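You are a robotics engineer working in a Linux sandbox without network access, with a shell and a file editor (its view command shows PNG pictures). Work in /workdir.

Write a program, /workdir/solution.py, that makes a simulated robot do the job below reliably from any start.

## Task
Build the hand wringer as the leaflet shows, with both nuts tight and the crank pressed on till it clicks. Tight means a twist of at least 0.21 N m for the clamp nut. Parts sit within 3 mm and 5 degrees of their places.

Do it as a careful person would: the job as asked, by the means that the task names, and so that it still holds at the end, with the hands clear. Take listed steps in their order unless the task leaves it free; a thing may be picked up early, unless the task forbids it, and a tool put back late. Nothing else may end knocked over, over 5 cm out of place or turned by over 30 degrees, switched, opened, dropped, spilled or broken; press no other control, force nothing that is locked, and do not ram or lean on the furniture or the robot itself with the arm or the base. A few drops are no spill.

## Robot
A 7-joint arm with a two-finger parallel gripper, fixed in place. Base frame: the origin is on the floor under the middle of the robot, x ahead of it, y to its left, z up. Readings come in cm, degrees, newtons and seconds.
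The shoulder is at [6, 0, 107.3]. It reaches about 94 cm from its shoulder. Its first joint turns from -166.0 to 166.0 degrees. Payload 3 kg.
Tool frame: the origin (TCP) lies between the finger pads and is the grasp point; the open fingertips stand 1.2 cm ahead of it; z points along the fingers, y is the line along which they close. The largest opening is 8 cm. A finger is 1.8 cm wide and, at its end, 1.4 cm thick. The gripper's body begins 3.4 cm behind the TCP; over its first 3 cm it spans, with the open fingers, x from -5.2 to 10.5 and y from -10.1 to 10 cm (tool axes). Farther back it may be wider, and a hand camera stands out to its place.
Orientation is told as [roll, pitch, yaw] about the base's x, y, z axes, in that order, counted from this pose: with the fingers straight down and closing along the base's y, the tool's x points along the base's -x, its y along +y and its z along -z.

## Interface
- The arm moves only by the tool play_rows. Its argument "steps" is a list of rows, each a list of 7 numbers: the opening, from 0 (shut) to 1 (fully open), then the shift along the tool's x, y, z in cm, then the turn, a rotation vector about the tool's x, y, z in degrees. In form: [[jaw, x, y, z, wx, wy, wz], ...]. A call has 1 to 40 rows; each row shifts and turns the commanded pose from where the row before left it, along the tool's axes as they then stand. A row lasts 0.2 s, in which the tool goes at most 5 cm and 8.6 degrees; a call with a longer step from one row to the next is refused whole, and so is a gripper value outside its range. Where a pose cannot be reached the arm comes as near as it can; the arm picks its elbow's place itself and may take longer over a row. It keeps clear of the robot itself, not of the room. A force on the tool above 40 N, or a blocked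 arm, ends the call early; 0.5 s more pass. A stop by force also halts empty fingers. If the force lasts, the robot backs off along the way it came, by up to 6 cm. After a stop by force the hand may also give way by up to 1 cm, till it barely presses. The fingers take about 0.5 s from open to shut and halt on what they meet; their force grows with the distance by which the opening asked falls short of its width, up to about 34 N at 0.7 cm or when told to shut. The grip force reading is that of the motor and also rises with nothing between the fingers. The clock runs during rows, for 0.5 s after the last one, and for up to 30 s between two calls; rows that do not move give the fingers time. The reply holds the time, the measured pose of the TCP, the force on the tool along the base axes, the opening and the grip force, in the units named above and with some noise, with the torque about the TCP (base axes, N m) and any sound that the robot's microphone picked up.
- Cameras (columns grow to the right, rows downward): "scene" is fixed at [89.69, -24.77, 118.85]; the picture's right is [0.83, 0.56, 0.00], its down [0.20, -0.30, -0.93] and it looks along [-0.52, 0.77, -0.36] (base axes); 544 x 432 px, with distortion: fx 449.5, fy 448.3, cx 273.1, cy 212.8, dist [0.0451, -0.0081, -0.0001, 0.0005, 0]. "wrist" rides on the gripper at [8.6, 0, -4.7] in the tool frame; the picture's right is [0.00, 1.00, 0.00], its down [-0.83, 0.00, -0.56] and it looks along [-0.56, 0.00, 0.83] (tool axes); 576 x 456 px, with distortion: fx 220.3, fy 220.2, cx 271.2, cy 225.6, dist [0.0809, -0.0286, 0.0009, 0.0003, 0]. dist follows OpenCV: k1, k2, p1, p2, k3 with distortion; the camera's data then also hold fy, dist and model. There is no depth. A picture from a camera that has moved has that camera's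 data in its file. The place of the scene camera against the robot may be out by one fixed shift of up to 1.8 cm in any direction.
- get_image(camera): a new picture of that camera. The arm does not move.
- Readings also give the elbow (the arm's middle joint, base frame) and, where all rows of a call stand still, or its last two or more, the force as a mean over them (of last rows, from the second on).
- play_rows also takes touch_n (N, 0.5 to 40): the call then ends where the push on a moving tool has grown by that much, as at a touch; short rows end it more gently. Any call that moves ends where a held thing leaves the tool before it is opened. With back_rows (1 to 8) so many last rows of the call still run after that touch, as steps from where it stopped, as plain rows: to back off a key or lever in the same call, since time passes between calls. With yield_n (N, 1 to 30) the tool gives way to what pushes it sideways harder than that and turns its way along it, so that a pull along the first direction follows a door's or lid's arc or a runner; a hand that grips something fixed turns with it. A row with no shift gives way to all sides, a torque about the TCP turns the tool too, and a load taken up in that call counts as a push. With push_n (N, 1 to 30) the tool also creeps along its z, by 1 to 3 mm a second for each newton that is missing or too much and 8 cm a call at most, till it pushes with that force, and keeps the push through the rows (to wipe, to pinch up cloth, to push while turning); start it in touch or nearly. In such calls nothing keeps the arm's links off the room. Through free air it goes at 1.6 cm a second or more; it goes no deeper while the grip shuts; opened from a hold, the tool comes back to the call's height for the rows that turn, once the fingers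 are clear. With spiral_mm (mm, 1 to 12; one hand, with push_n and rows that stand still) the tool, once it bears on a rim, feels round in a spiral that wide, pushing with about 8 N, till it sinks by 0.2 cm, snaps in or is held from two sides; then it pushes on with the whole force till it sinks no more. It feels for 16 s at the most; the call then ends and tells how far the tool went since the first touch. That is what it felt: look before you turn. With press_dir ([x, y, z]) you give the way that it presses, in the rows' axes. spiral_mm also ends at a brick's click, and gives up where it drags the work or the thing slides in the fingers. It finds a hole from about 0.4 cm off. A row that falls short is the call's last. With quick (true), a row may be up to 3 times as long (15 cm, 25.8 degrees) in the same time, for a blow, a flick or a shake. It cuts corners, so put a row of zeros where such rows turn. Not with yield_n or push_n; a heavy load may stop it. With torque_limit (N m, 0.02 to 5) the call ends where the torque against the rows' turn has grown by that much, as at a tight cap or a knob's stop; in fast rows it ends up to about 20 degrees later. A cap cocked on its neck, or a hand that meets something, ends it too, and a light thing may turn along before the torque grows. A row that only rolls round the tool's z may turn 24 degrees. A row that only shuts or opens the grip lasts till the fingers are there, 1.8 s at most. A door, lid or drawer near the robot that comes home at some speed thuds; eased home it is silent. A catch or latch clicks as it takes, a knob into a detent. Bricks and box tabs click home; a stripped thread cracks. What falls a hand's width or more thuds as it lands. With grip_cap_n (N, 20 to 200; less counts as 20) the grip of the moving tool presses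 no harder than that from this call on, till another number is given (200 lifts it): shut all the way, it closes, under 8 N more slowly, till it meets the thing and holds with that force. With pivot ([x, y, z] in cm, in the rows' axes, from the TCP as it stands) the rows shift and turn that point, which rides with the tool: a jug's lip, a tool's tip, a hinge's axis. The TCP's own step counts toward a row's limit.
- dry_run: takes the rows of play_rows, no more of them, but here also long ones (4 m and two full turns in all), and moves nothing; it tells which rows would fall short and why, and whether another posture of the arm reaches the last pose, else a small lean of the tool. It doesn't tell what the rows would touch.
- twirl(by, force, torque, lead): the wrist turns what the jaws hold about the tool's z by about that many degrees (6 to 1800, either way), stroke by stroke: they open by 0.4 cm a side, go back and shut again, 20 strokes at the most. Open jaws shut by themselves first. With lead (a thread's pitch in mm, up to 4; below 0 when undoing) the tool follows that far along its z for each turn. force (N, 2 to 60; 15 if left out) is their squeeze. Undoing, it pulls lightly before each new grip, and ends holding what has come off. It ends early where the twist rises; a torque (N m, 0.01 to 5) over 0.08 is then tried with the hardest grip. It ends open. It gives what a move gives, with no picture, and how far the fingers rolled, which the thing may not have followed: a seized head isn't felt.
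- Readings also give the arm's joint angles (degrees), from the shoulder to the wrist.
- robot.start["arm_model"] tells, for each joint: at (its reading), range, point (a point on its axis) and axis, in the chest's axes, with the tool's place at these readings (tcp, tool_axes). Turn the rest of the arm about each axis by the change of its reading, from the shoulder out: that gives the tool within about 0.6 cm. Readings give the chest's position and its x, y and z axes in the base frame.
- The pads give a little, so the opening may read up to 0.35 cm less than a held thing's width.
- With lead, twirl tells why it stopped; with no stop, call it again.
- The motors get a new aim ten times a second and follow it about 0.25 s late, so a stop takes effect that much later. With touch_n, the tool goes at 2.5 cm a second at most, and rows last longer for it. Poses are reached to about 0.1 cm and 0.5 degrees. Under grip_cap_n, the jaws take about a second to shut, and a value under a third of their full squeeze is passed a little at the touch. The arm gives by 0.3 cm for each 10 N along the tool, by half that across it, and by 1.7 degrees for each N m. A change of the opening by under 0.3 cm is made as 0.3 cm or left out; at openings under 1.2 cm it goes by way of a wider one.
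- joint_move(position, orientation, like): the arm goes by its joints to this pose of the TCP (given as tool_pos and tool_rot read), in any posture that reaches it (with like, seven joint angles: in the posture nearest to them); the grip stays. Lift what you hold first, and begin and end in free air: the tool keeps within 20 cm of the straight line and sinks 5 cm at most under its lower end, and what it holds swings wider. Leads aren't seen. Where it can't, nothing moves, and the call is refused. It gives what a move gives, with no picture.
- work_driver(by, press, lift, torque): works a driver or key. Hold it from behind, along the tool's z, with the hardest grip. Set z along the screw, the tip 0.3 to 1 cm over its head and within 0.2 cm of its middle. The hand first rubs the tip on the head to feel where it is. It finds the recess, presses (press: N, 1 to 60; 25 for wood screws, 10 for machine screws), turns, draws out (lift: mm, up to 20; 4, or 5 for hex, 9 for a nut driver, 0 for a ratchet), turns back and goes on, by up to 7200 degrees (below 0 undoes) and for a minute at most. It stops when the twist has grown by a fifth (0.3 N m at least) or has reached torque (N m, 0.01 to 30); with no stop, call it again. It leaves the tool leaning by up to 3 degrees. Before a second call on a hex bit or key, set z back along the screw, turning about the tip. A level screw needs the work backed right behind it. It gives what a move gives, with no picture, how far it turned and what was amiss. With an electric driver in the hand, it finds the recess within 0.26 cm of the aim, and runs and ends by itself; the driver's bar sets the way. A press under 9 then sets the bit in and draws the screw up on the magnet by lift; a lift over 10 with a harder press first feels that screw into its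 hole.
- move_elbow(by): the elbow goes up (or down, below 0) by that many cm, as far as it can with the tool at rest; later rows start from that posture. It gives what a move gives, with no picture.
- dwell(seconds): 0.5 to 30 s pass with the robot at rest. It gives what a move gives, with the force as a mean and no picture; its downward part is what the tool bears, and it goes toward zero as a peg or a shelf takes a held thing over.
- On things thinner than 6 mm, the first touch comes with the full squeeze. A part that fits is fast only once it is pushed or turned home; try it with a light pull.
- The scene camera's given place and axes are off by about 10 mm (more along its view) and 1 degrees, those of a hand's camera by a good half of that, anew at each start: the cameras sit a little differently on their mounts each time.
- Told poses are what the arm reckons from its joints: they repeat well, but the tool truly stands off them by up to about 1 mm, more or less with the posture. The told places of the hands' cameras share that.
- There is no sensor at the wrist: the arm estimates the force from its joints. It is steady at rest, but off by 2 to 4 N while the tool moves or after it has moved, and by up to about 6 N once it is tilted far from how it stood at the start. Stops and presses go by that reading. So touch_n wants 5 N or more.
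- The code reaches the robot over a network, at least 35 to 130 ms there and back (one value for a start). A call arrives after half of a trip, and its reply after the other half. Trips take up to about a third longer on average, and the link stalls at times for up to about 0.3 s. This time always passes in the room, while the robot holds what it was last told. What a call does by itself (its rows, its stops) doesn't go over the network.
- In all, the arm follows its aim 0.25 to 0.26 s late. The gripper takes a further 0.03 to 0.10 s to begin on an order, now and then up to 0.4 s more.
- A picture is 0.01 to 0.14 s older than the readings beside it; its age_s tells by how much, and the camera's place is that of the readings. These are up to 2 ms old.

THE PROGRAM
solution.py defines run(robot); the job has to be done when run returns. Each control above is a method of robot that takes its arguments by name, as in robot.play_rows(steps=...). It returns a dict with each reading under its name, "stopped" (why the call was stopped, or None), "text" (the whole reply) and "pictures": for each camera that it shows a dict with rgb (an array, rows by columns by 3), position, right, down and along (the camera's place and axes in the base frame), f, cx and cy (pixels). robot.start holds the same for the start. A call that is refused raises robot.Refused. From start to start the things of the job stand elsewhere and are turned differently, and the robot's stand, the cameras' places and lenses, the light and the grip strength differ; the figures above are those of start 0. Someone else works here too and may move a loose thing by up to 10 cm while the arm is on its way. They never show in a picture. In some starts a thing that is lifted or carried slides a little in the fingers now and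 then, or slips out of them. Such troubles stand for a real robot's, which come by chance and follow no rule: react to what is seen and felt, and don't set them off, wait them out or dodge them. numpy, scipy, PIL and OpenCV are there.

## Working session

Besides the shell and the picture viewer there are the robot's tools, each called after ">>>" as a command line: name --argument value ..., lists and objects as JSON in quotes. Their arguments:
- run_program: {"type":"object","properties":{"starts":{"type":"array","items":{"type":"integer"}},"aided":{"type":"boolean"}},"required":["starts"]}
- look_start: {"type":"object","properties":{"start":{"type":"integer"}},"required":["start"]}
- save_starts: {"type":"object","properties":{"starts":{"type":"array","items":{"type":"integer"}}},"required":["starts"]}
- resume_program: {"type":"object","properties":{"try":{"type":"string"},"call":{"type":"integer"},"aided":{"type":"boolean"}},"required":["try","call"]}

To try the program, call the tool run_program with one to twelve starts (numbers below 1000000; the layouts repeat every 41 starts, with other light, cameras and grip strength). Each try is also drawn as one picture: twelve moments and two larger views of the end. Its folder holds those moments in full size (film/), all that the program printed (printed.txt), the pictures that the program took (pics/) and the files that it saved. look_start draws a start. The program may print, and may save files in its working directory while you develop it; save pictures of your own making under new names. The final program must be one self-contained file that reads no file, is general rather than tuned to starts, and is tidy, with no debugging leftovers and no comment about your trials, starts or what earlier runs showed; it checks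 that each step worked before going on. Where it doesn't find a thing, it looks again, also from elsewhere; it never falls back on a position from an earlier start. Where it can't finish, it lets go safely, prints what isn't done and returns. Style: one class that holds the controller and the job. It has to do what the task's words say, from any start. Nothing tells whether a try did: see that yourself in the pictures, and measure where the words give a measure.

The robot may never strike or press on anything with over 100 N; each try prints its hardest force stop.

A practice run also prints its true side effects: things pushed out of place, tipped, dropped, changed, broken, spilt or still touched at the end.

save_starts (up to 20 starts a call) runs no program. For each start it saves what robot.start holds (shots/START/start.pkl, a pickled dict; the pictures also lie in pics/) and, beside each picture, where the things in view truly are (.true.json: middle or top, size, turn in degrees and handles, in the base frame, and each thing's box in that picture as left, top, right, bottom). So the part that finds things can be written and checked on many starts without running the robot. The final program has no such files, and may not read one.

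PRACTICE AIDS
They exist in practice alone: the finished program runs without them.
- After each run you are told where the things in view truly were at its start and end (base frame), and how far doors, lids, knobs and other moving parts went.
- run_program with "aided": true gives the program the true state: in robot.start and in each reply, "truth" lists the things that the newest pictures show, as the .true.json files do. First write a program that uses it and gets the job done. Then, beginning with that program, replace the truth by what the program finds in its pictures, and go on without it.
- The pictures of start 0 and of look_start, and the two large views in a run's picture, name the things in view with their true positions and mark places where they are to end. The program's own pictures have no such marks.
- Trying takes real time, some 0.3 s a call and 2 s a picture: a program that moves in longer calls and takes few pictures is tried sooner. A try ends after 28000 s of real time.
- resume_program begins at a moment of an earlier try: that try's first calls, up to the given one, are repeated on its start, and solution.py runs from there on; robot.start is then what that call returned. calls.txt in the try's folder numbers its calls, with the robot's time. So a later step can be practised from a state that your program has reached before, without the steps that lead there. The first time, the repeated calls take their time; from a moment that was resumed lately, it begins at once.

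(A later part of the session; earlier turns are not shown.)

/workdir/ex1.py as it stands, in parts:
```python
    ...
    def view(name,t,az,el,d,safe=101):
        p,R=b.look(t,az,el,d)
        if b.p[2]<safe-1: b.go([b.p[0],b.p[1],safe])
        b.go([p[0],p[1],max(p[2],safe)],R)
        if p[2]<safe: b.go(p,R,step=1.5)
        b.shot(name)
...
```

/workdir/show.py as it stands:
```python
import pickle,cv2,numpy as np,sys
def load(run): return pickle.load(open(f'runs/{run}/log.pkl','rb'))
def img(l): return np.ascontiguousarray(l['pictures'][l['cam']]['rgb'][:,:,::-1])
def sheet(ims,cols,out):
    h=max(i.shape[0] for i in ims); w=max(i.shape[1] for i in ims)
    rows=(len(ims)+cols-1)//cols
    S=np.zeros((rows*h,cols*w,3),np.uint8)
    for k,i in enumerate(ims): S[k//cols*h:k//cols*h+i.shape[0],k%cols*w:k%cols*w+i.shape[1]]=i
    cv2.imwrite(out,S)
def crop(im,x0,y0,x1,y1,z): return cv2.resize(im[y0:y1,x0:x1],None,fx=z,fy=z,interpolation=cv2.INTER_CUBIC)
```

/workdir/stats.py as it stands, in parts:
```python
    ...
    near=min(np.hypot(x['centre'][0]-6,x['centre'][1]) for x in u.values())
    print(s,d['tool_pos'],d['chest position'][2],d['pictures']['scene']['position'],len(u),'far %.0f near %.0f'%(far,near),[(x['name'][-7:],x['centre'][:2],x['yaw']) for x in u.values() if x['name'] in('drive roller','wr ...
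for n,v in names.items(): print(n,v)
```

View /workdir/pics/a.png

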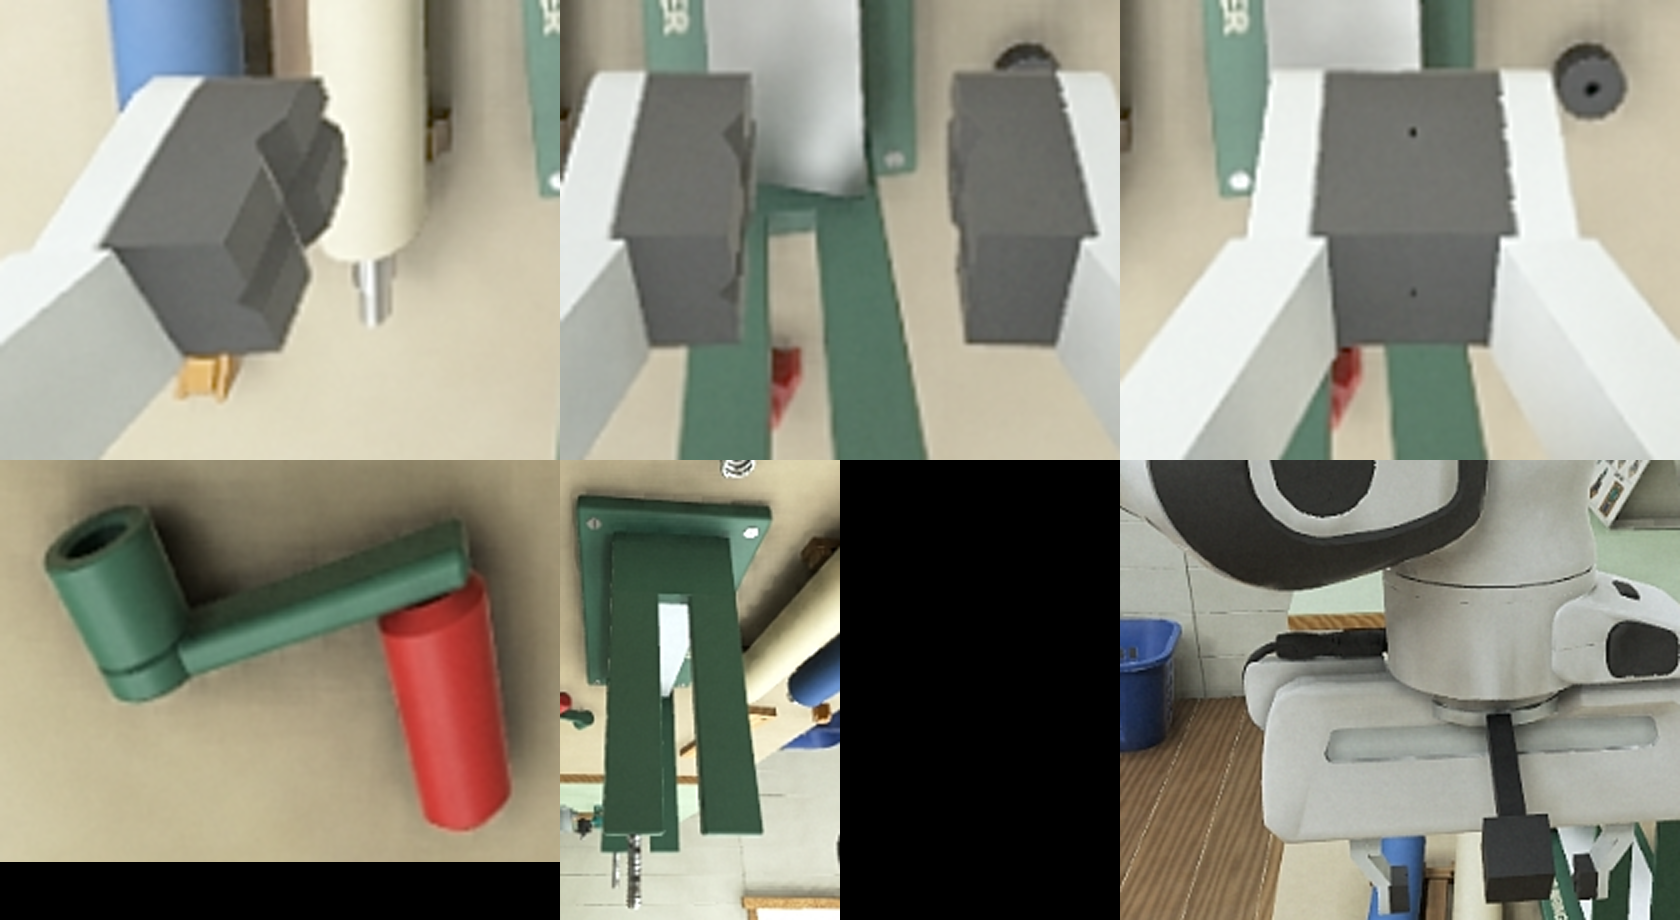

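```bash
cd /workdir
cat > vis.py <<'E'
import numpy as np, cv2
from scipy.spatial.transform import Rotation as Rot
from scipy import ndimage
from collections import namedtuple
def pose(p=(0,0,0),R=None):
    T=np.eye(4); T[:3,3]=p
    if R is not None: T[:3,:3]=R
    return T
def turn(rv): return Rot.from_rotvec(rv,degrees=True).as_matrix()
def rz(a): return turn([0,0,a])
def apply(T,P): return np.asarray(P,float)@T[:3,:3].T+T[:3,3]
def inv(T): return pose(-T[:3,:3].T@T[:3,3],T[:3,:3].T)
def step(x): return pose(x[:3],turn(x[3:]))
def unit(v): return v/np.linalg.norm(v,axis=-1,keepdims=True)
Solid=namedtuple('Solid','round T half paint')
def box(x,y,z,paint):
    a=np.array([x,y,z],float)
    return Solid(False,pose(a.mean(1)),np.abs(a[:,1]-a[:,0])/2,paint)
def rod(a,b,r,paint):
    a,b=np.array(a,float),np.array(b,float); z=unit(b-a)
    x=unit(np.cross([0,1,0] if abs(z[1])<0.9 else [1,0,0],z))
    return Solid(True,pose((a+b)/2,np.c_[x,np.cross(z,x),z]),np.array([r,r,np.linalg.norm(b-a)/2]),paint)
def placed(T,solids): return [s._replace(T=T@s.T) for s in solids]
def cast(solids,o,D):
    best=np.full(len(D),np.inf); who=np.full(len(D),-1)
    for i,s in enumerate(solids):
        R=s.T[:3,:3]; p=(o-s.T[:3,3])@R; d=D@R
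        d=np.where(np.abs(d)<1e-9,1e-9,d)
        a,b=(-s.half-p)/d,(s.half-p)/d
        t0,t1=np.minimum(a,b).max(1),np.maximum(a,b).min(1)
        if s.round:
            A=(d[:,:2]**2).sum(1); B=d[:,:2]@p[:2]; disc=B*B-A*(p[:2]@p[:2]-s.half[0]**2)
            q=np.sqrt(np.maximum(disc,0))
            t0=np.maximum(t0,(-B-q)/A); t1=np.where(disc>0,np.minimum(t1,(-B+q)/A),-1)
        hit=(t0<t1)&(t0>0)&(t0<best)
        best[hit]=t0[hit]; who[hit]=i
    return who,best
def outline(s,eye,gap,bevel=0.0):
    """local points, tangents of the silhouette of a solid"""
    e=(eye-s.T[:3,3])@s.T[:3,:3]; h=s.half; P=[];T=[]
    def line(a,b):
        n=max(1,int(np.linalg.norm(b-a)/gap)); f=(np.arange(n)[:,None]+.5)/n
        P.append(a+(b-a)*f); T.append(np.tile(unit(b-a),(n,1)))
    if s.round:
        r=h[0]; d=np.hypot(e[0],e[1])
        if d>r:
            for a in np.arctan2(e[1],e[0])+np.array([1,-1])*np.arccos(r/d):
                c=np.array([r*np.cos(a),r*np.sin(a),0]); line(c-[0,0,h[2]],c+[0,0,h[2]])
        a=np.linspace(0,2*np.pi,max(8,int(2*np.pi*r/gap)),endpoint=False); c,sn=np.cos(a),np.sin(a)
        for k in (1,-1):
            m=(c*e[0]+sn*e[1]>r)!=(k*e[2]>h[2])
            P.append(np.c_[r*c,r*sn,np.full(len(a),k*h[2])][m]); T.append(np.c_[-sn,c,0*a][m])
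    else:
        for k in range(3):
            i,j=(k+1)%3,(k+2)%3
            for u in (1,-1):
                for v in (1,-1):
                    if (u*e[i]>h[i])!=(v*e[j]>h[j]):
                        a=np.zeros(3); a[i]=u*(h[i]-bevel); a[j]=v*(h[j]-bevel)
                        n=unit(np.cross(np.eye(3)[k],e-a)); a+=bevel*n*np.sign(n[i]*u+n[j]*v)
                        b=a.copy(); a[k]=-h[k]; b[k]=h[k]; line(a,b)
    if not P: return np.zeros((0,3)),np.zeros((0,3))
    return np.vstack(P),np.vstack(T)
class View:
    def __init__(s,pic):
        s.rgb=pic['rgb'].astype(np.float32)
        s.told=pose(pic['position'],Rot.from_matrix(np.c_[pic['right'],pic['down'],pic['along']]).as_matrix())
        s.T=s.told
        s.f=np.array([pic['f'],pic.get('fy',pic['f'])]); s.c=np.array([pic['cx'],pic['cy']]); s.dist=np.array(pic.get('dist',[0]*5),float)
    def lens(s,xy):
        k1,k2,p1,p2,k3=s.dist; x,y=xy[...,0],xy[...,1]; r=x*x+y*y; g=1+r*(k1+r*(k2+r*k3))
        return np.stack([x*g+2*p1*x*y+p2*(r+2*x*x),y*g+p1*(r+2*y*y)+2*p2*x*y],-1)
    def project(s,P,T=None):
        T=s.T if T is None else T
        q=(np.asarray(P,float)-T[:3,3])@T[:3,:3]
        xy=q[...,:2]/np.maximum(q[...,2:],1e-3)
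        far=(xy**2).sum(-1,keepdims=True)>2.3
        return np.where(far,xy*1e3,s.lens(xy))*s.f+s.c
    def rays(s,uv):
        d=(np.asarray(uv,float)-s.c)/s.f; xy=d.copy()
        for _ in range(8): xy+=d-s.lens(xy)
        return unit(np.concatenate([xy,np.ones(xy.shape[:-1]+(1,))],-1)@s.T[:3,:3].T)
    def ground(s,uv,z):
        d=s.rays(uv); return s.T[:3,3]+d*((z-s.T[2,3])/d[...,2:])
    def inside(s,uv,m=4):
        h,w=s.rgb.shape[:2]; return (uv[...,0]>m)&(uv[...,0]<w-1-m)&(uv[...,1]>m)&(uv[...,1]<h-1-m)
def sample(img,uv):
    u=uv.astype(np.float32)
    return cv2.remap(img,u[...,0],u[...,1],cv2.INTER_LINEAR,borderMode=cv2.BORDER_REPLICATE)
def contour(view,solids,others=(),px=4,bevel=0.0,paints=None,margin=2.5):
    eye=view.T[:3,3]; P=[];Tn=[];I=[]
    for i,s in enumerate(solids):
        if paints and s.paint not in paints: continue
        p,t=outline(s,eye,px*np.linalg.norm(s.T[:3,3]-eye)/view.f[0],bevel)
        P.append(apply(s.T,p)); Tn.append(t@s.T[:3,:3].T); I.append(np.full(len(p),i))
    P,Tn,I=np.vstack(P),np.vstack(Tn),np.concatenate(I)
    uv=view.project(P); m=view.inside(uv,6); P,Tn,I,uv=P[m],Tn[m],I[m],uv[m]
    t=unit(view.project(P+.01*Tn)-uv); n=np.c_[t[:,1],-t[:,0]]
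    C=np.array([s.T[:3,3] for s in solids])[I]
    n*=np.sign(((uv-view.project(P+.02*(C-P)))*n).sum(1))[:,None]
    allsol=list(solids)+list(others); names=np.array([s.paint for s in allsol]+['']); 
    wi,di=cast(allsol,eye,view.rays(uv-n*margin*.6)); wo,do=cast(allsol,eye,view.rays(uv+n*margin))
    w1,d1=cast(allsol,eye,view.rays(uv+n*1.0))
    D=np.linalg.norm(P-eye,axis=1)
    ok=(wi==I)&(names[wo]!=names[I])&(names[w1]!=names[I])&(do>D-.3)&(d1>D-.3)
    return P[ok],uv[ok],n[ok],I[ok]
def edges(view,member,uv,n,reach):
    """subpixel offsets along n where member ends"""
    t=np.arange(-reach-3,reach+3.01,.5)
    tang=np.c_[-n[:,1],n[:,0]]
    pts=uv[:,None]+t[None,:,None]*n[:,None]
    m=sum(sample(member,pts+k*tang[:,None]) for k in (-1,0,1))/3
    c=sum(sample(view.rgb,pts+k*tang[:,None]) for k in (-1,0,1))/3
    k=np.arange(6,len(t)-6)
    score=(m[:,k-2]+m[:,k-3]+m[:,k-4]-m[:,k+2]-m[:,k+3]-m[:,k+4])/3
    j=(score*(1-.3*(t[k]/reach)**2)).argmax(1); r=np.arange(len(uv)); good=score[r,j]>.5; j=k[j]
    off=t[j]
    for _ in range(2):
        w=np.clip(j[:,None]+np.arange(-4,5),0,len(t)-1); cw=c[r[:,None],w]
        d=cw[:,0]-cw[:,-1]; d2=(d*d).sum(1)+1e-6
        al=np.clip(((cw-cw[:,-1:])*d[:,None]).sum(2)/d2[:,None],0,1)
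        off=t[j]-2+.5*(al.sum(1)-.5*(al[:,0]+al[:,-1]))
        j=np.clip(np.rint((off-t[0])*2).astype(int),4,len(t)-5)
    return off,good&(d2>20**2)
def overlay(view,solids,others=(),z=2,im=None,col=(255,0,255),**kw):
    if im is None: im=cv2.resize(view.rgb.astype(np.uint8)[:,:,::-1],None,fx=z,fy=z,interpolation=cv2.INTER_CUBIC)
    P,uv,n,I=contour(view,solids,others,px=2,**kw)
    for u in uv: cv2.circle(im,tuple(np.rint((u+.5)*z-.5).astype(int)),0 if z<3 else 1,col,-1)
    return im
E
cat > fitframe.py <<'E'
from vis import *; from show import *
from scipy.optimize import least_squares
D0=dict(bx=12.6,by0=-5.0,by1=5.0,bz=1.2,xi=10.5,xo=11.5,yf=-3.6,yr=3.2,sf=-0.8,sr=0.8,top=17.0,bot=6.0)
def frame(d):
    S=[box((-d['bx'],d['bx']),(d['by0'],d['by1']),(0,d['bz']),'green')]
    for k in (1,-1):
        x=(k*d['xi'],k*d['xo'])
        S+=[box(x,(d['yf'],d['sf']),(1,d['top']),'green'),box(x,(d['sr'],d['yr']),(1,d['top']),'green'),box(x,(d['yf']+.2,d['yr']-.2),(1,d['bot']),'green')]
    return S
L=load('007_start3')
V=[View(l['pictures'][l['cam']]) for l in L]
if __name__=='__main__':
    F=pose([61.5,6.8,74],rz(-85))
    sheet([overlay(V[i],placed(F,frame(D0)),z=1.5)[:620] for i in (1,9,18,14)],2,'pics/a.png')
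E
python3 fitframe.py
```

```text
(no output)
```

View /workdir/pics/a.png

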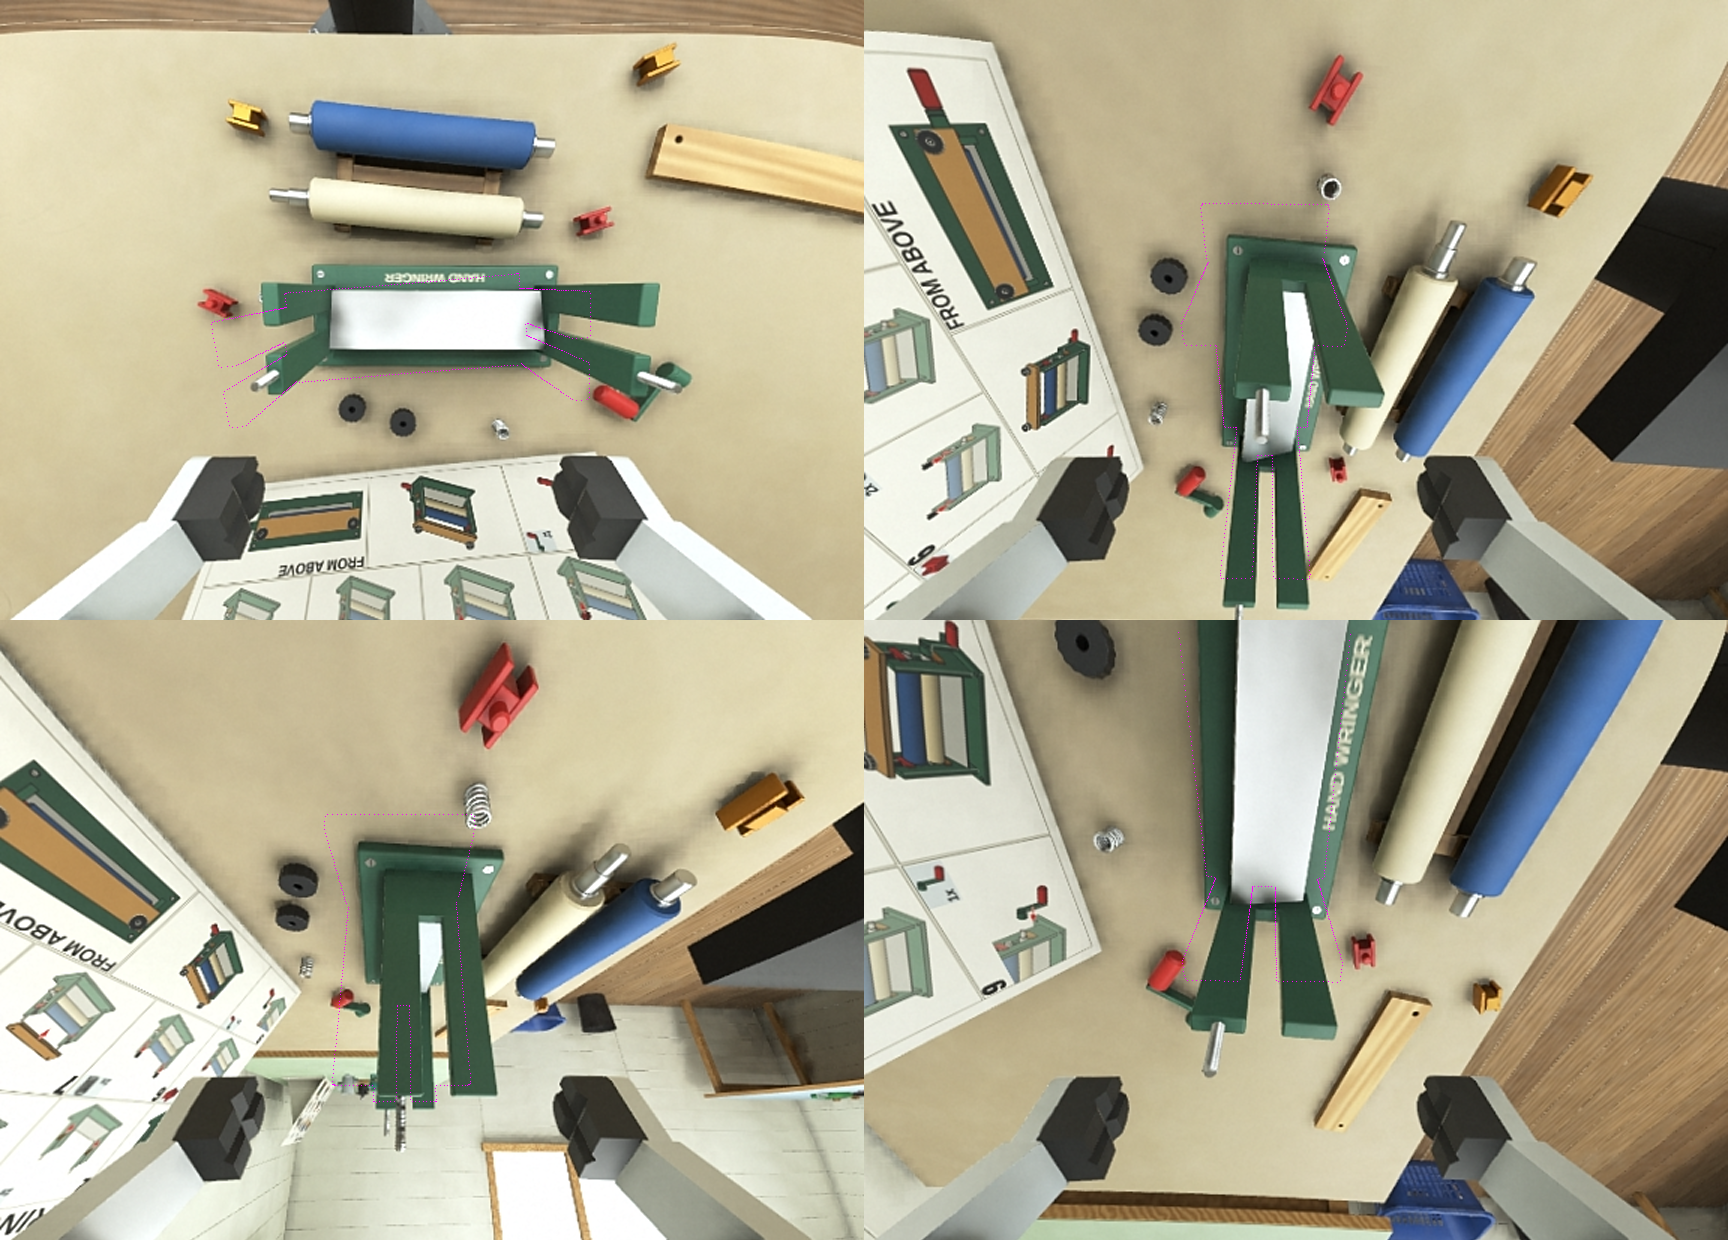

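```bash
cd /workdir; cat >> fitframe.py <<'E'
def green(v):
    c=cv2.GaussianBlur(v.rgb,(0,0),.6)+4
    s=np.log(c[...,1]/c[...,0])
    return np.clip((s-.08)/.2,0,1)*(c[...,1]>c[...,2]*.95)
def bundle(views,members,make,d,free,x0,cam,reaches,others=lambda v:[],freecam=True,bevel=0.0,poser=lambda x:pose([x[0],x[1],74+x[3]],rz(x[2])),paints=None,zprior=20):
    x=np.array(x0,float); d=dict(d); cam=np.array(cam,float); nx=len(x)
    for reach in reaches:
        obs=[]; S=placed(poser(x),make(d))
        for v,m in zip(views,members):
            v.T=v.told@step(cam)
            P,uv,n,I=contour(v,S,others(v),bevel=bevel,paints=paints,px=3)
            if not len(P): continue
            off,ok=edges(v,m,uv,n,reach)
            U=np.array([apply(inv(S[i].T),p)/S[i].half for p,i in zip(P[ok],I[ok])]).reshape(-1,3)
            obs.append((v,U,I[ok],uv[ok]+off[ok,None]*n[ok],n[ok]))
        def res(z,split=False):
            dd=dict(d); dd.update(zip(free,z[nx+7:])); S=placed(poser(z[:nx]),make(dd))
            Ts=np.array([s.T for s in S]); H=np.array([s.half for s in S]); out=[]
            for v,U,I,q,n in obs:
                P=np.einsum('nij,nj->ni',Ts[I,:3,:3],U*H[I])+Ts[I,:3,3]
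                out.append(((v.project(P,v.told@step(z[nx:nx+6]))-q)*n).sum(1)+z[nx+6])
            if split: return out
            return np.concatenate(out+[(z[nx:nx+6]-(0 if freecam else cam))*(1 if freecam else 1e3),[z[3]*zprior,z[nx+6]*(30 if reach>3 else 3)],(z[nx+7:]-[d[k] for k in free])*.5])
        z=least_squares(res,np.r_[x,cam,0,[d[k] for k in free]],loss='soft_l1' if reach>3 else 'cauchy',f_scale=.4 if reach<5 else 1.5,max_nfev=15).x
        x,cam=z[:nx],z[nx:nx+6]; d.update(zip(free,z[nx+7:]))
        r=res(z,True)
    print('n',sum(map(len,r)),'med',[round(float(np.median(np.abs(k))),2) for k in r if len(k)],'bias %.2f'%z[nx+6])
    print(x.round(3),cam.round(3),{k:round(float(d[k]),3) for k in free})
    for v in views: v.T=v.told@step(cam)
    return x,cam,d
if __name__=='__main__':
    ids=[0,1,2,3,4,5,6,9,10,13,14,15,18,19,20]
    VV=[V[i] for i in ids]; M=[green(v) for v in VV]
    x,cam,d=bundle(VV[:7],M[:7],frame,D0,[],[60,9.2,-88,0],np.zeros(6),[25,20,15,10],freecam=False)
    x,cam,d=bundle(VV,M,frame,d,list(d),x,cam,[14,10,8,6,4,3,2,2],bevel=.1)
    pickle.dump((x,cam,d),open('frame3.pkl','wb'))
    F=pose([x[0],x[1],74+x[3]],rz(x[2]))
    sheet([crop(overlay(V[i],placed(F,frame(d)),z=3,bevel=.1),*b,1) for i,b in ((1,(500,480,1400,820)),(9,(680,440,1100,1250)),(18,(680,400,1100,1050)),(14,(600,400,1100,950)))][1:],3,'pics/a.png')
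E
time python3 fitframe.py
```

```text
n 1875 med [1.44, 1.96, 1.75, 1.67, 2.01, 1.58, 1.37] bias 0.64
[ 60.147  10.011 -90.17    0.62 ] [ 0.006  0.187  0.006 -0.004  0.003  0.   ] {}
n 3614 med [0.16, 0.19, 0.21, 0.26, 0.23, 0.13, 0.11, 0.14, 0.2, 0.26, 0.16, 0.16, 0.26, 0.25, 0.26] bias -0.03
[ 60.087   9.962 -90.04    0.109] [-0.093  0.369  0.569  0.85   0.247  0.15 ] {'bx': 13.041, 'by0': -5.61, 'by1': 5.469, 'bz': 0.852, 'xi': 10.525, 'xo': 11.491, 'yf': -3.453, 'yr': 3.318, 'sf': -0.935, 'sr': 0.804, 'top': 17.074, 'bot': 5.195}
real	0m5.788s
user	0m8.666s
sys	0m0.244s
```

View /workdir/pics/a.png

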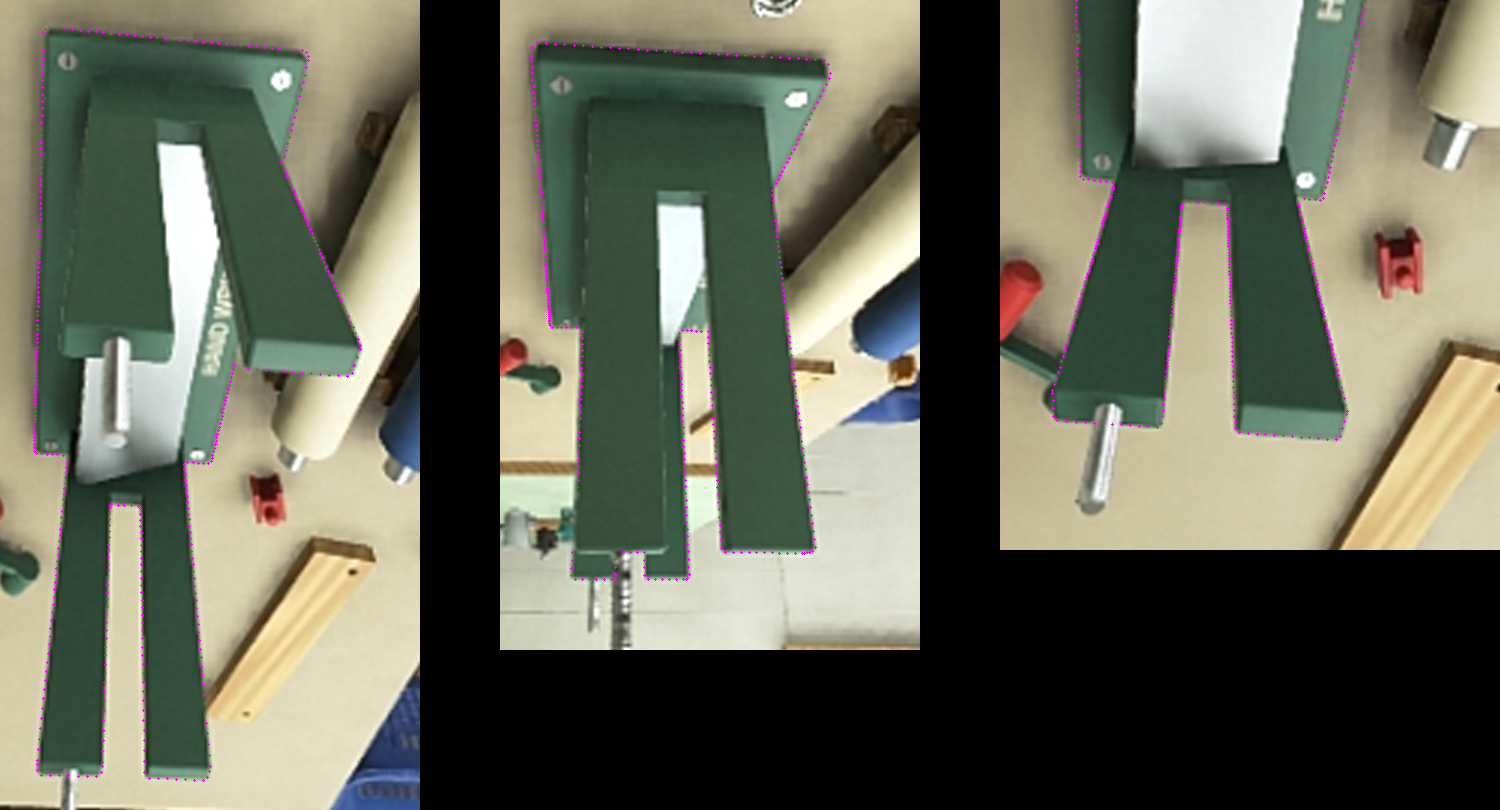

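```bash
cd /workdir; sed -i 's/^if __name__==.__main__.:/if __name__=="__main__" and 1:/' fitframe.py; cat > fitparts.py <<'E'
from fitframe import *
x,cam,d=pickle.load(open('frame3.pkl','rb'))
L6=load('006_start3'); V6=[View(l['pictures'][l['cam']]) for l in L6]
ids=[0,1,2,3,4,5,6,9,10,13,14,15,18,19,20]
VV=[V[i] for i in ids]+V6[7:]; names=[L[i]['name'] for i in ids]+[l['name'] for l in L6[7:]]
def sym(d): return frame(dict(d,by0=-d['by1'],yf=-d['yr'],sf=-d['sr']))
d.update(by1=5.5,yr=3.4,sr=.87,top=17.2,bz=1,bot=5.3); x[3]=0;x[0]-=.06
x,cam,d=bundle(VV,[green(v) for v in VV],sym,d,['bx','by1','bz','xi','xo','yr','sr','top','bot'],x,cam,[3,2,2],bevel=.1,zprior=1000)
F=pose([x[0],x[1],74+x[3]],rz(x[2])); FR=placed(F,sym(d))
def lr(v):
    c=cv2.GaussianBlur(v.rgb,(0,0),.6)+4
    return np.log(c[...,0]/c[...,1]),np.log(c[...,1]/c[...,2]),np.log(c.mean(2))
def red(v): a,b,l=lr(v); return np.clip((a-.3)/.4,0,1)
def bronze(v): a,b,l=lr(v); return np.clip((b-.45)/.35,0,1)
def blue(v): a,b,l=lr(v); return np.clip((-b-.0)/.25,0,1)
def dark(v): a,b,l=lr(v); return np.clip((np.log(110)-l)/.4,0,1)
def near(p,r): return [v for v in VV if np.linalg.norm(v.T[:3,3]-p)<r and v.inside(v.project(p),15)]
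def blk(d):
    S=[box((k*d['xi'],k*d['xo']),(-d['y'],d['y']),(0,d['h']),'b') for k in (1,-1)]+[box((-d['xi']-.1,d['xi']+.1),(-d['w'],d['w']),(0,d['hw']),'b')]
    if 'pr' in d: S.append(rod((0,0,1),(0,0,d['ph']),d['pr'],'b'))
    return S
if __name__=='__main__':
    ims=[]
    for p,yaw,mem,dd in [([58.6,-12.8],154,red,dict(xi=.6,xo=.95,y=1.5,h=1.8,hw=1.8,w=.75,pr=.45,ph=2.8)),([50.3,26],16,red,dict(xi=.6,xo=.95,y=1.5,h=1.8,hw=1.8,w=.75,pr=.45,ph=2.8)),([41,-8.3],-14,bronze,dict(xi=.6,xo=.95,y=1.5,h=2.2,hw=2.2,w=.75))]:
        W=near(np.r_[p,75],30)
        xx,_,dd=bundle(W,[mem(v) for v in W],blk,dd,list(dd),[*p,yaw,0],cam,[4,3,2,2,2],others=lambda v:FR,freecam=False,bevel=.08,zprior=1000)
        S=placed(pose([xx[0],xx[1],74],rz(xx[2])),blk(dd))
        for v in sorted(W,key=lambda v:np.linalg.norm(v.T[:3,3]-np.r_[p,75]))[:4]:
            u=(v.project(np.r_[p,75.2])*5).astype(int); ims.append(overlay(v,S,z=5,bevel=.08,col=(255,255,0))[max(0,u[1]-200):u[1]+200,u[0]-200:u[0]+200])
    sheet(ims,4,'pics/a.png')
E
time python3 fitparts.py
```

```text
n 5383 med [0.18, 0.19, 0.19, 0.24, 0.23, 0.13, 0.12, 0.17, 0.18, 0.24, 0.17, 0.18, 0.28, 0.25, 0.63, 0.18, 0.18, 0.17, 0.18, 0.3, 0.15, 0.1, 0.6, 0.22, 0.38, 0.23, 0.96] bias -0.02
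[ 60.023   9.96  -90.013   0.112] [-0.086  0.338  0.583  0.771  0.236  0.138] {'bx': 13.013, 'by1': 5.523, 'bz': 0.917, 'xi': 10.524, 'xo': 11.487, 'yr': 3.385, 'sr': 0.869, 'top': 17.078, 'bot': 5.252}
n 375 med [0.44, 0.32, 0.34, 0.2, 0.29, 0.25, 0.32, 0.19] bias 0.03
[ 58.65  -12.837 154.011   0.   ] [-0.086  0.338  0.583  0.771  0.236  0.138] {'xi': 0.585, 'xo': 0.917, 'y': 1.475, 'h': 1.832, 'hw': 2.045, 'w': 0.718, 'pr': 0.494, 'ph': 2.605}
n 91 med [0.19, 0.14] bias -0.05
[50.316 26.095 16.137  0.   ] [-0.086  0.338  0.583  0.771  0.236  0.138] {'xi': 0.61, 'xo': 0.889, 'y': 1.512, 'h': 1.773, 'hw': 1.758, 'w': 0.838, 'pr': 0.436, 'ph': 2.549}
n 132 med [0.46, 0.53] bias -0.09
[ 41.037  -8.395 -13.423   0.   ] [-0.086  0.338  0.583  0.771  0.236  0.138] {'xi': 0.666, 'xo': 0.768, 'y': 1.492, 'h': 2.22, 'hw': 2.244, 'w': 0.75}
real	0m4.876s
user	0m5.875s
sys	0m0.527s
```

View /workdir/pics/a.png

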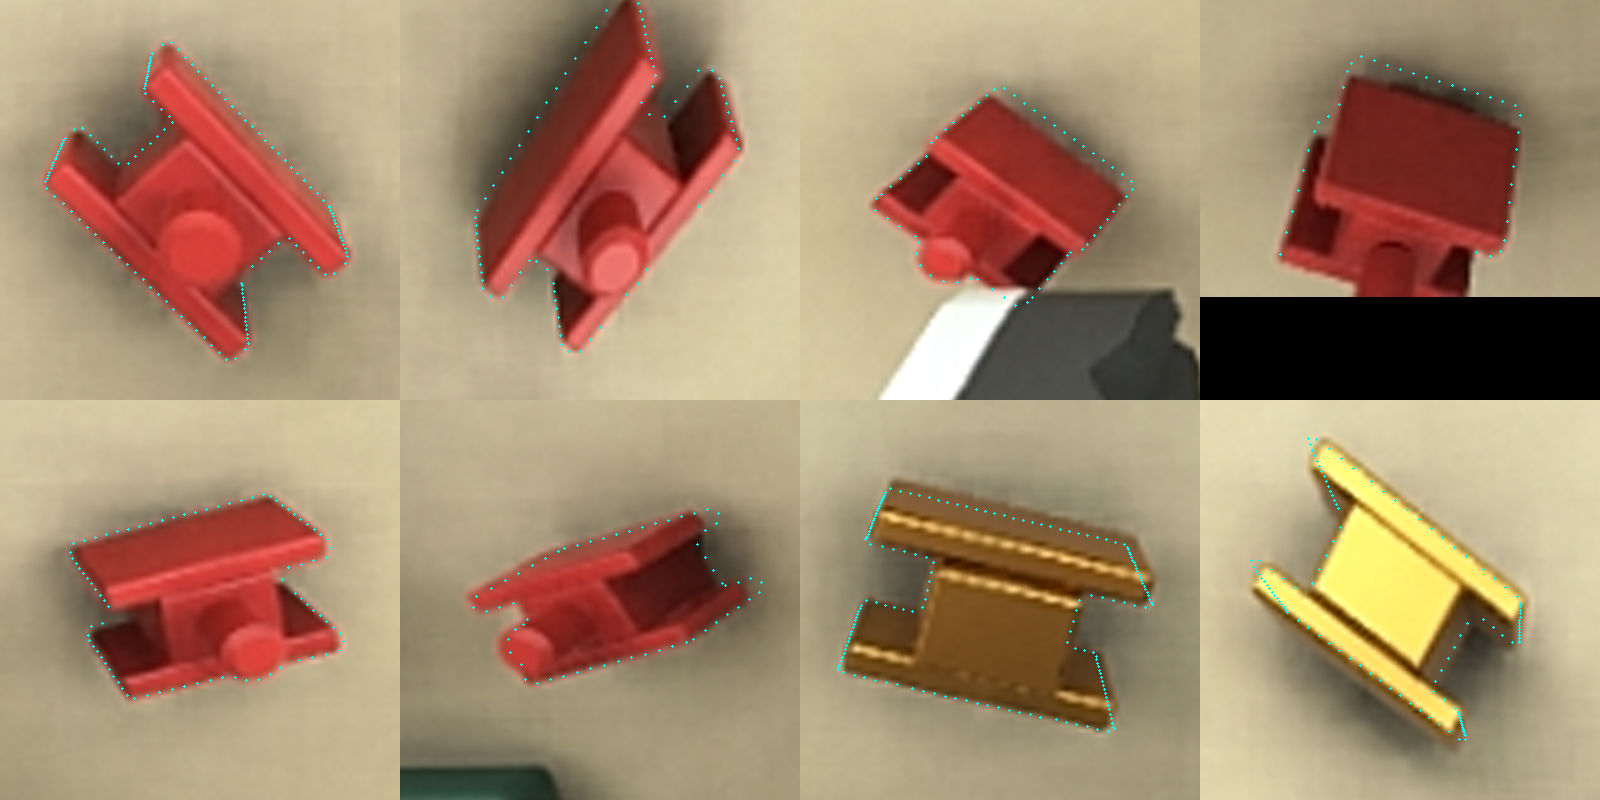

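```bash
cd /workdir; cat > fitparts2.py <<'E'
from fitparts import *
Z=x[3]
def steel(v):
    a,b,l=lr(v); return np.clip((.17-b)/.1,0,1)*(np.abs(a)<.12)
def tile(v,S,p,z=5,w=200,h=200,**k):
    u=(v.project(np.array(p,float))*z).astype(int); return overlay(v,S,z=z,col=(255,0,255),**k)[max(0,u[1]-h):u[1]+h,max(0,u[0]-w):u[0]+w]
if __name__=='__main__':
    ims=[]
    def studs(d): return [rod((k*d['x'],d['y'],17),(k*d['x'],d['y'],d['h']),d['r'],'s') for k in (1,-1)]
    W=[v for v in VV if v.T[2,3]>98]
    _,_,ds=bundle(W,[steel(v) for v in W],studs,dict(x=11,y=2.1,h=20,r=.3),['x','y','h','r'],[0,0,0,0],cam,[4,3,2,2],others=lambda v:FR,freecam=False,poser=lambda x:F)
    for nm,k in (('R95_56',1),('L95_56',-1),('frameR',1),('frame',-1)): ims.append(tile(VV[names.index(nm)],placed(F,studs(ds)),apply(F,[11*k,2.1,18.7])))
    def roller(d): return [rod((-d['l'],0,2.7),(d['l'],0,2.7),d['r'],'blue')]
    W=[VV[names.index(n)] for n in ('bb','rollR','rollL','frame','F0_80','sideR','F60_56','F-60_56')]
    xx,_,dr=bundle(W,[blue(v) for v in W],roller,dict(l=9.7,r=1.9),['l','r'],[43,8.5,-95,Z],cam,[4,3,2,2],others=lambda v:FR,freecam=False,zprior=1)
    T=pose([xx[0],xx[1],74+xx[3]],rz(xx[2]))
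    def full(ext): return [rod((-9.8,0,2.7),(9.8,0,2.7),1.9,'a'),rod((-10.3,0,2.7),(10.3,0,2.7),1.0,'b'),rod((-12.2,0,2.7),(12.2,0,2.7),.75,'c')]+([rod((0,0,2.7),(14,0,2.7),.55,'d')] if ext else [])
    S=placed(T,full(0))
    ims.append(tile(VV[names.index('bb')],S,apply(T,[11,0,2.7]))); ims.append(tile(VV[names.index('rollL')],S,apply(T,[-11,0,2.7])))
    T2=pose([49.3,7.0,74+xx[3]],rz(-95))@pose([-.9,0,0]); S=placed(T2,full(1))
    ims.append(tile(VV[names.index('bb')],S,apply(T2,[12.3,0,2.7]))); ims.append(tile(VV[names.index('rollR')],S,apply(T2,[12,0,2.7])))
    def crank(d): return [rod((d['h0'],0,d['z']),(d['h1'],0,d['z']),d['hr'],'g'),box((d['a0'],d['h1']),(d['ae'],0),(d['z']-d['aw'],d['z']+d['aw']),'g'),rod((d['h1'],d['L'],d['z']),(d['g1'],d['L'],d['z']),d['gr'],'r')]
    W=[VV[names.index(n)] for n in ('crank','crank2','crankA','crankB','F-60_56')]
    dc=dict(h0=0,h1=2.4,z=1.05,hr=1.0,a0=1.8,ae=-6.3,aw=.6,L=-5.7,g1=6.6,gr=1.05)
    c=np.array([67.5,32.5]); yaw=-122; o=c-rz(yaw)[:2,:2]@[3.3,-2.85]
    for nm in ('crank','crank2','crankA','crankB'): ims.append(tile(VV[names.index(nm)],placed(pose([*o,74+Z],rz(yaw)),crank(dc)),[67.5,32.5,75],z=2.4))
    sheet(ims,4,'pics/a.png')
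E
time python3 fitparts2.py
```

```text
n 5383 med [0.18, 0.19, 0.19, 0.24, 0.23, 0.13, 0.12, 0.17, 0.18, 0.24, 0.17, 0.18, 0.28, 0.25, 0.63, 0.18, 0.18, 0.17, 0.18, 0.3, 0.15, 0.1, 0.6, 0.22, 0.38, 0.23, 0.96] bias -0.02
[ 60.023   9.96  -90.013   0.112] [-0.086  0.338  0.583  0.771  0.236  0.138] {'bx': 13.013, 'by1': 5.523, 'bz': 0.917, 'xi': 10.524, 'xo': 11.487, 'yr': 3.385, 'sr': 0.869, 'top': 17.078, 'bot': 5.252}
n 651 med [0.36, 0.67, 0.57, 0.81, 0.85, 0.62, 0.69, 0.47, 0.36, 0.34, 0.3, 0.27, 0.45, 0.36, 0.49, 0.76, 0.92] bias -1.44
[  0.    -43.936  14.352   0.   ] [-0.084  0.338  0.583  0.771  0.236  0.138] {'x': 11.006, 'y': 2.094, 'h': 19.663, 'r': 0.364}
n 836 med [0.07, 0.27, 0.18, 0.29, 0.11, 0.44, 0.16, 0.29] bias 0.12
[ 43.009   8.503 -94.831  -0.123] [-0.086  0.34   0.583  0.77   0.236  0.137] {'l': 9.815, 'r': 1.892}
real	0m5.952s
user	0m7.742s
sys	0m0.496s
```

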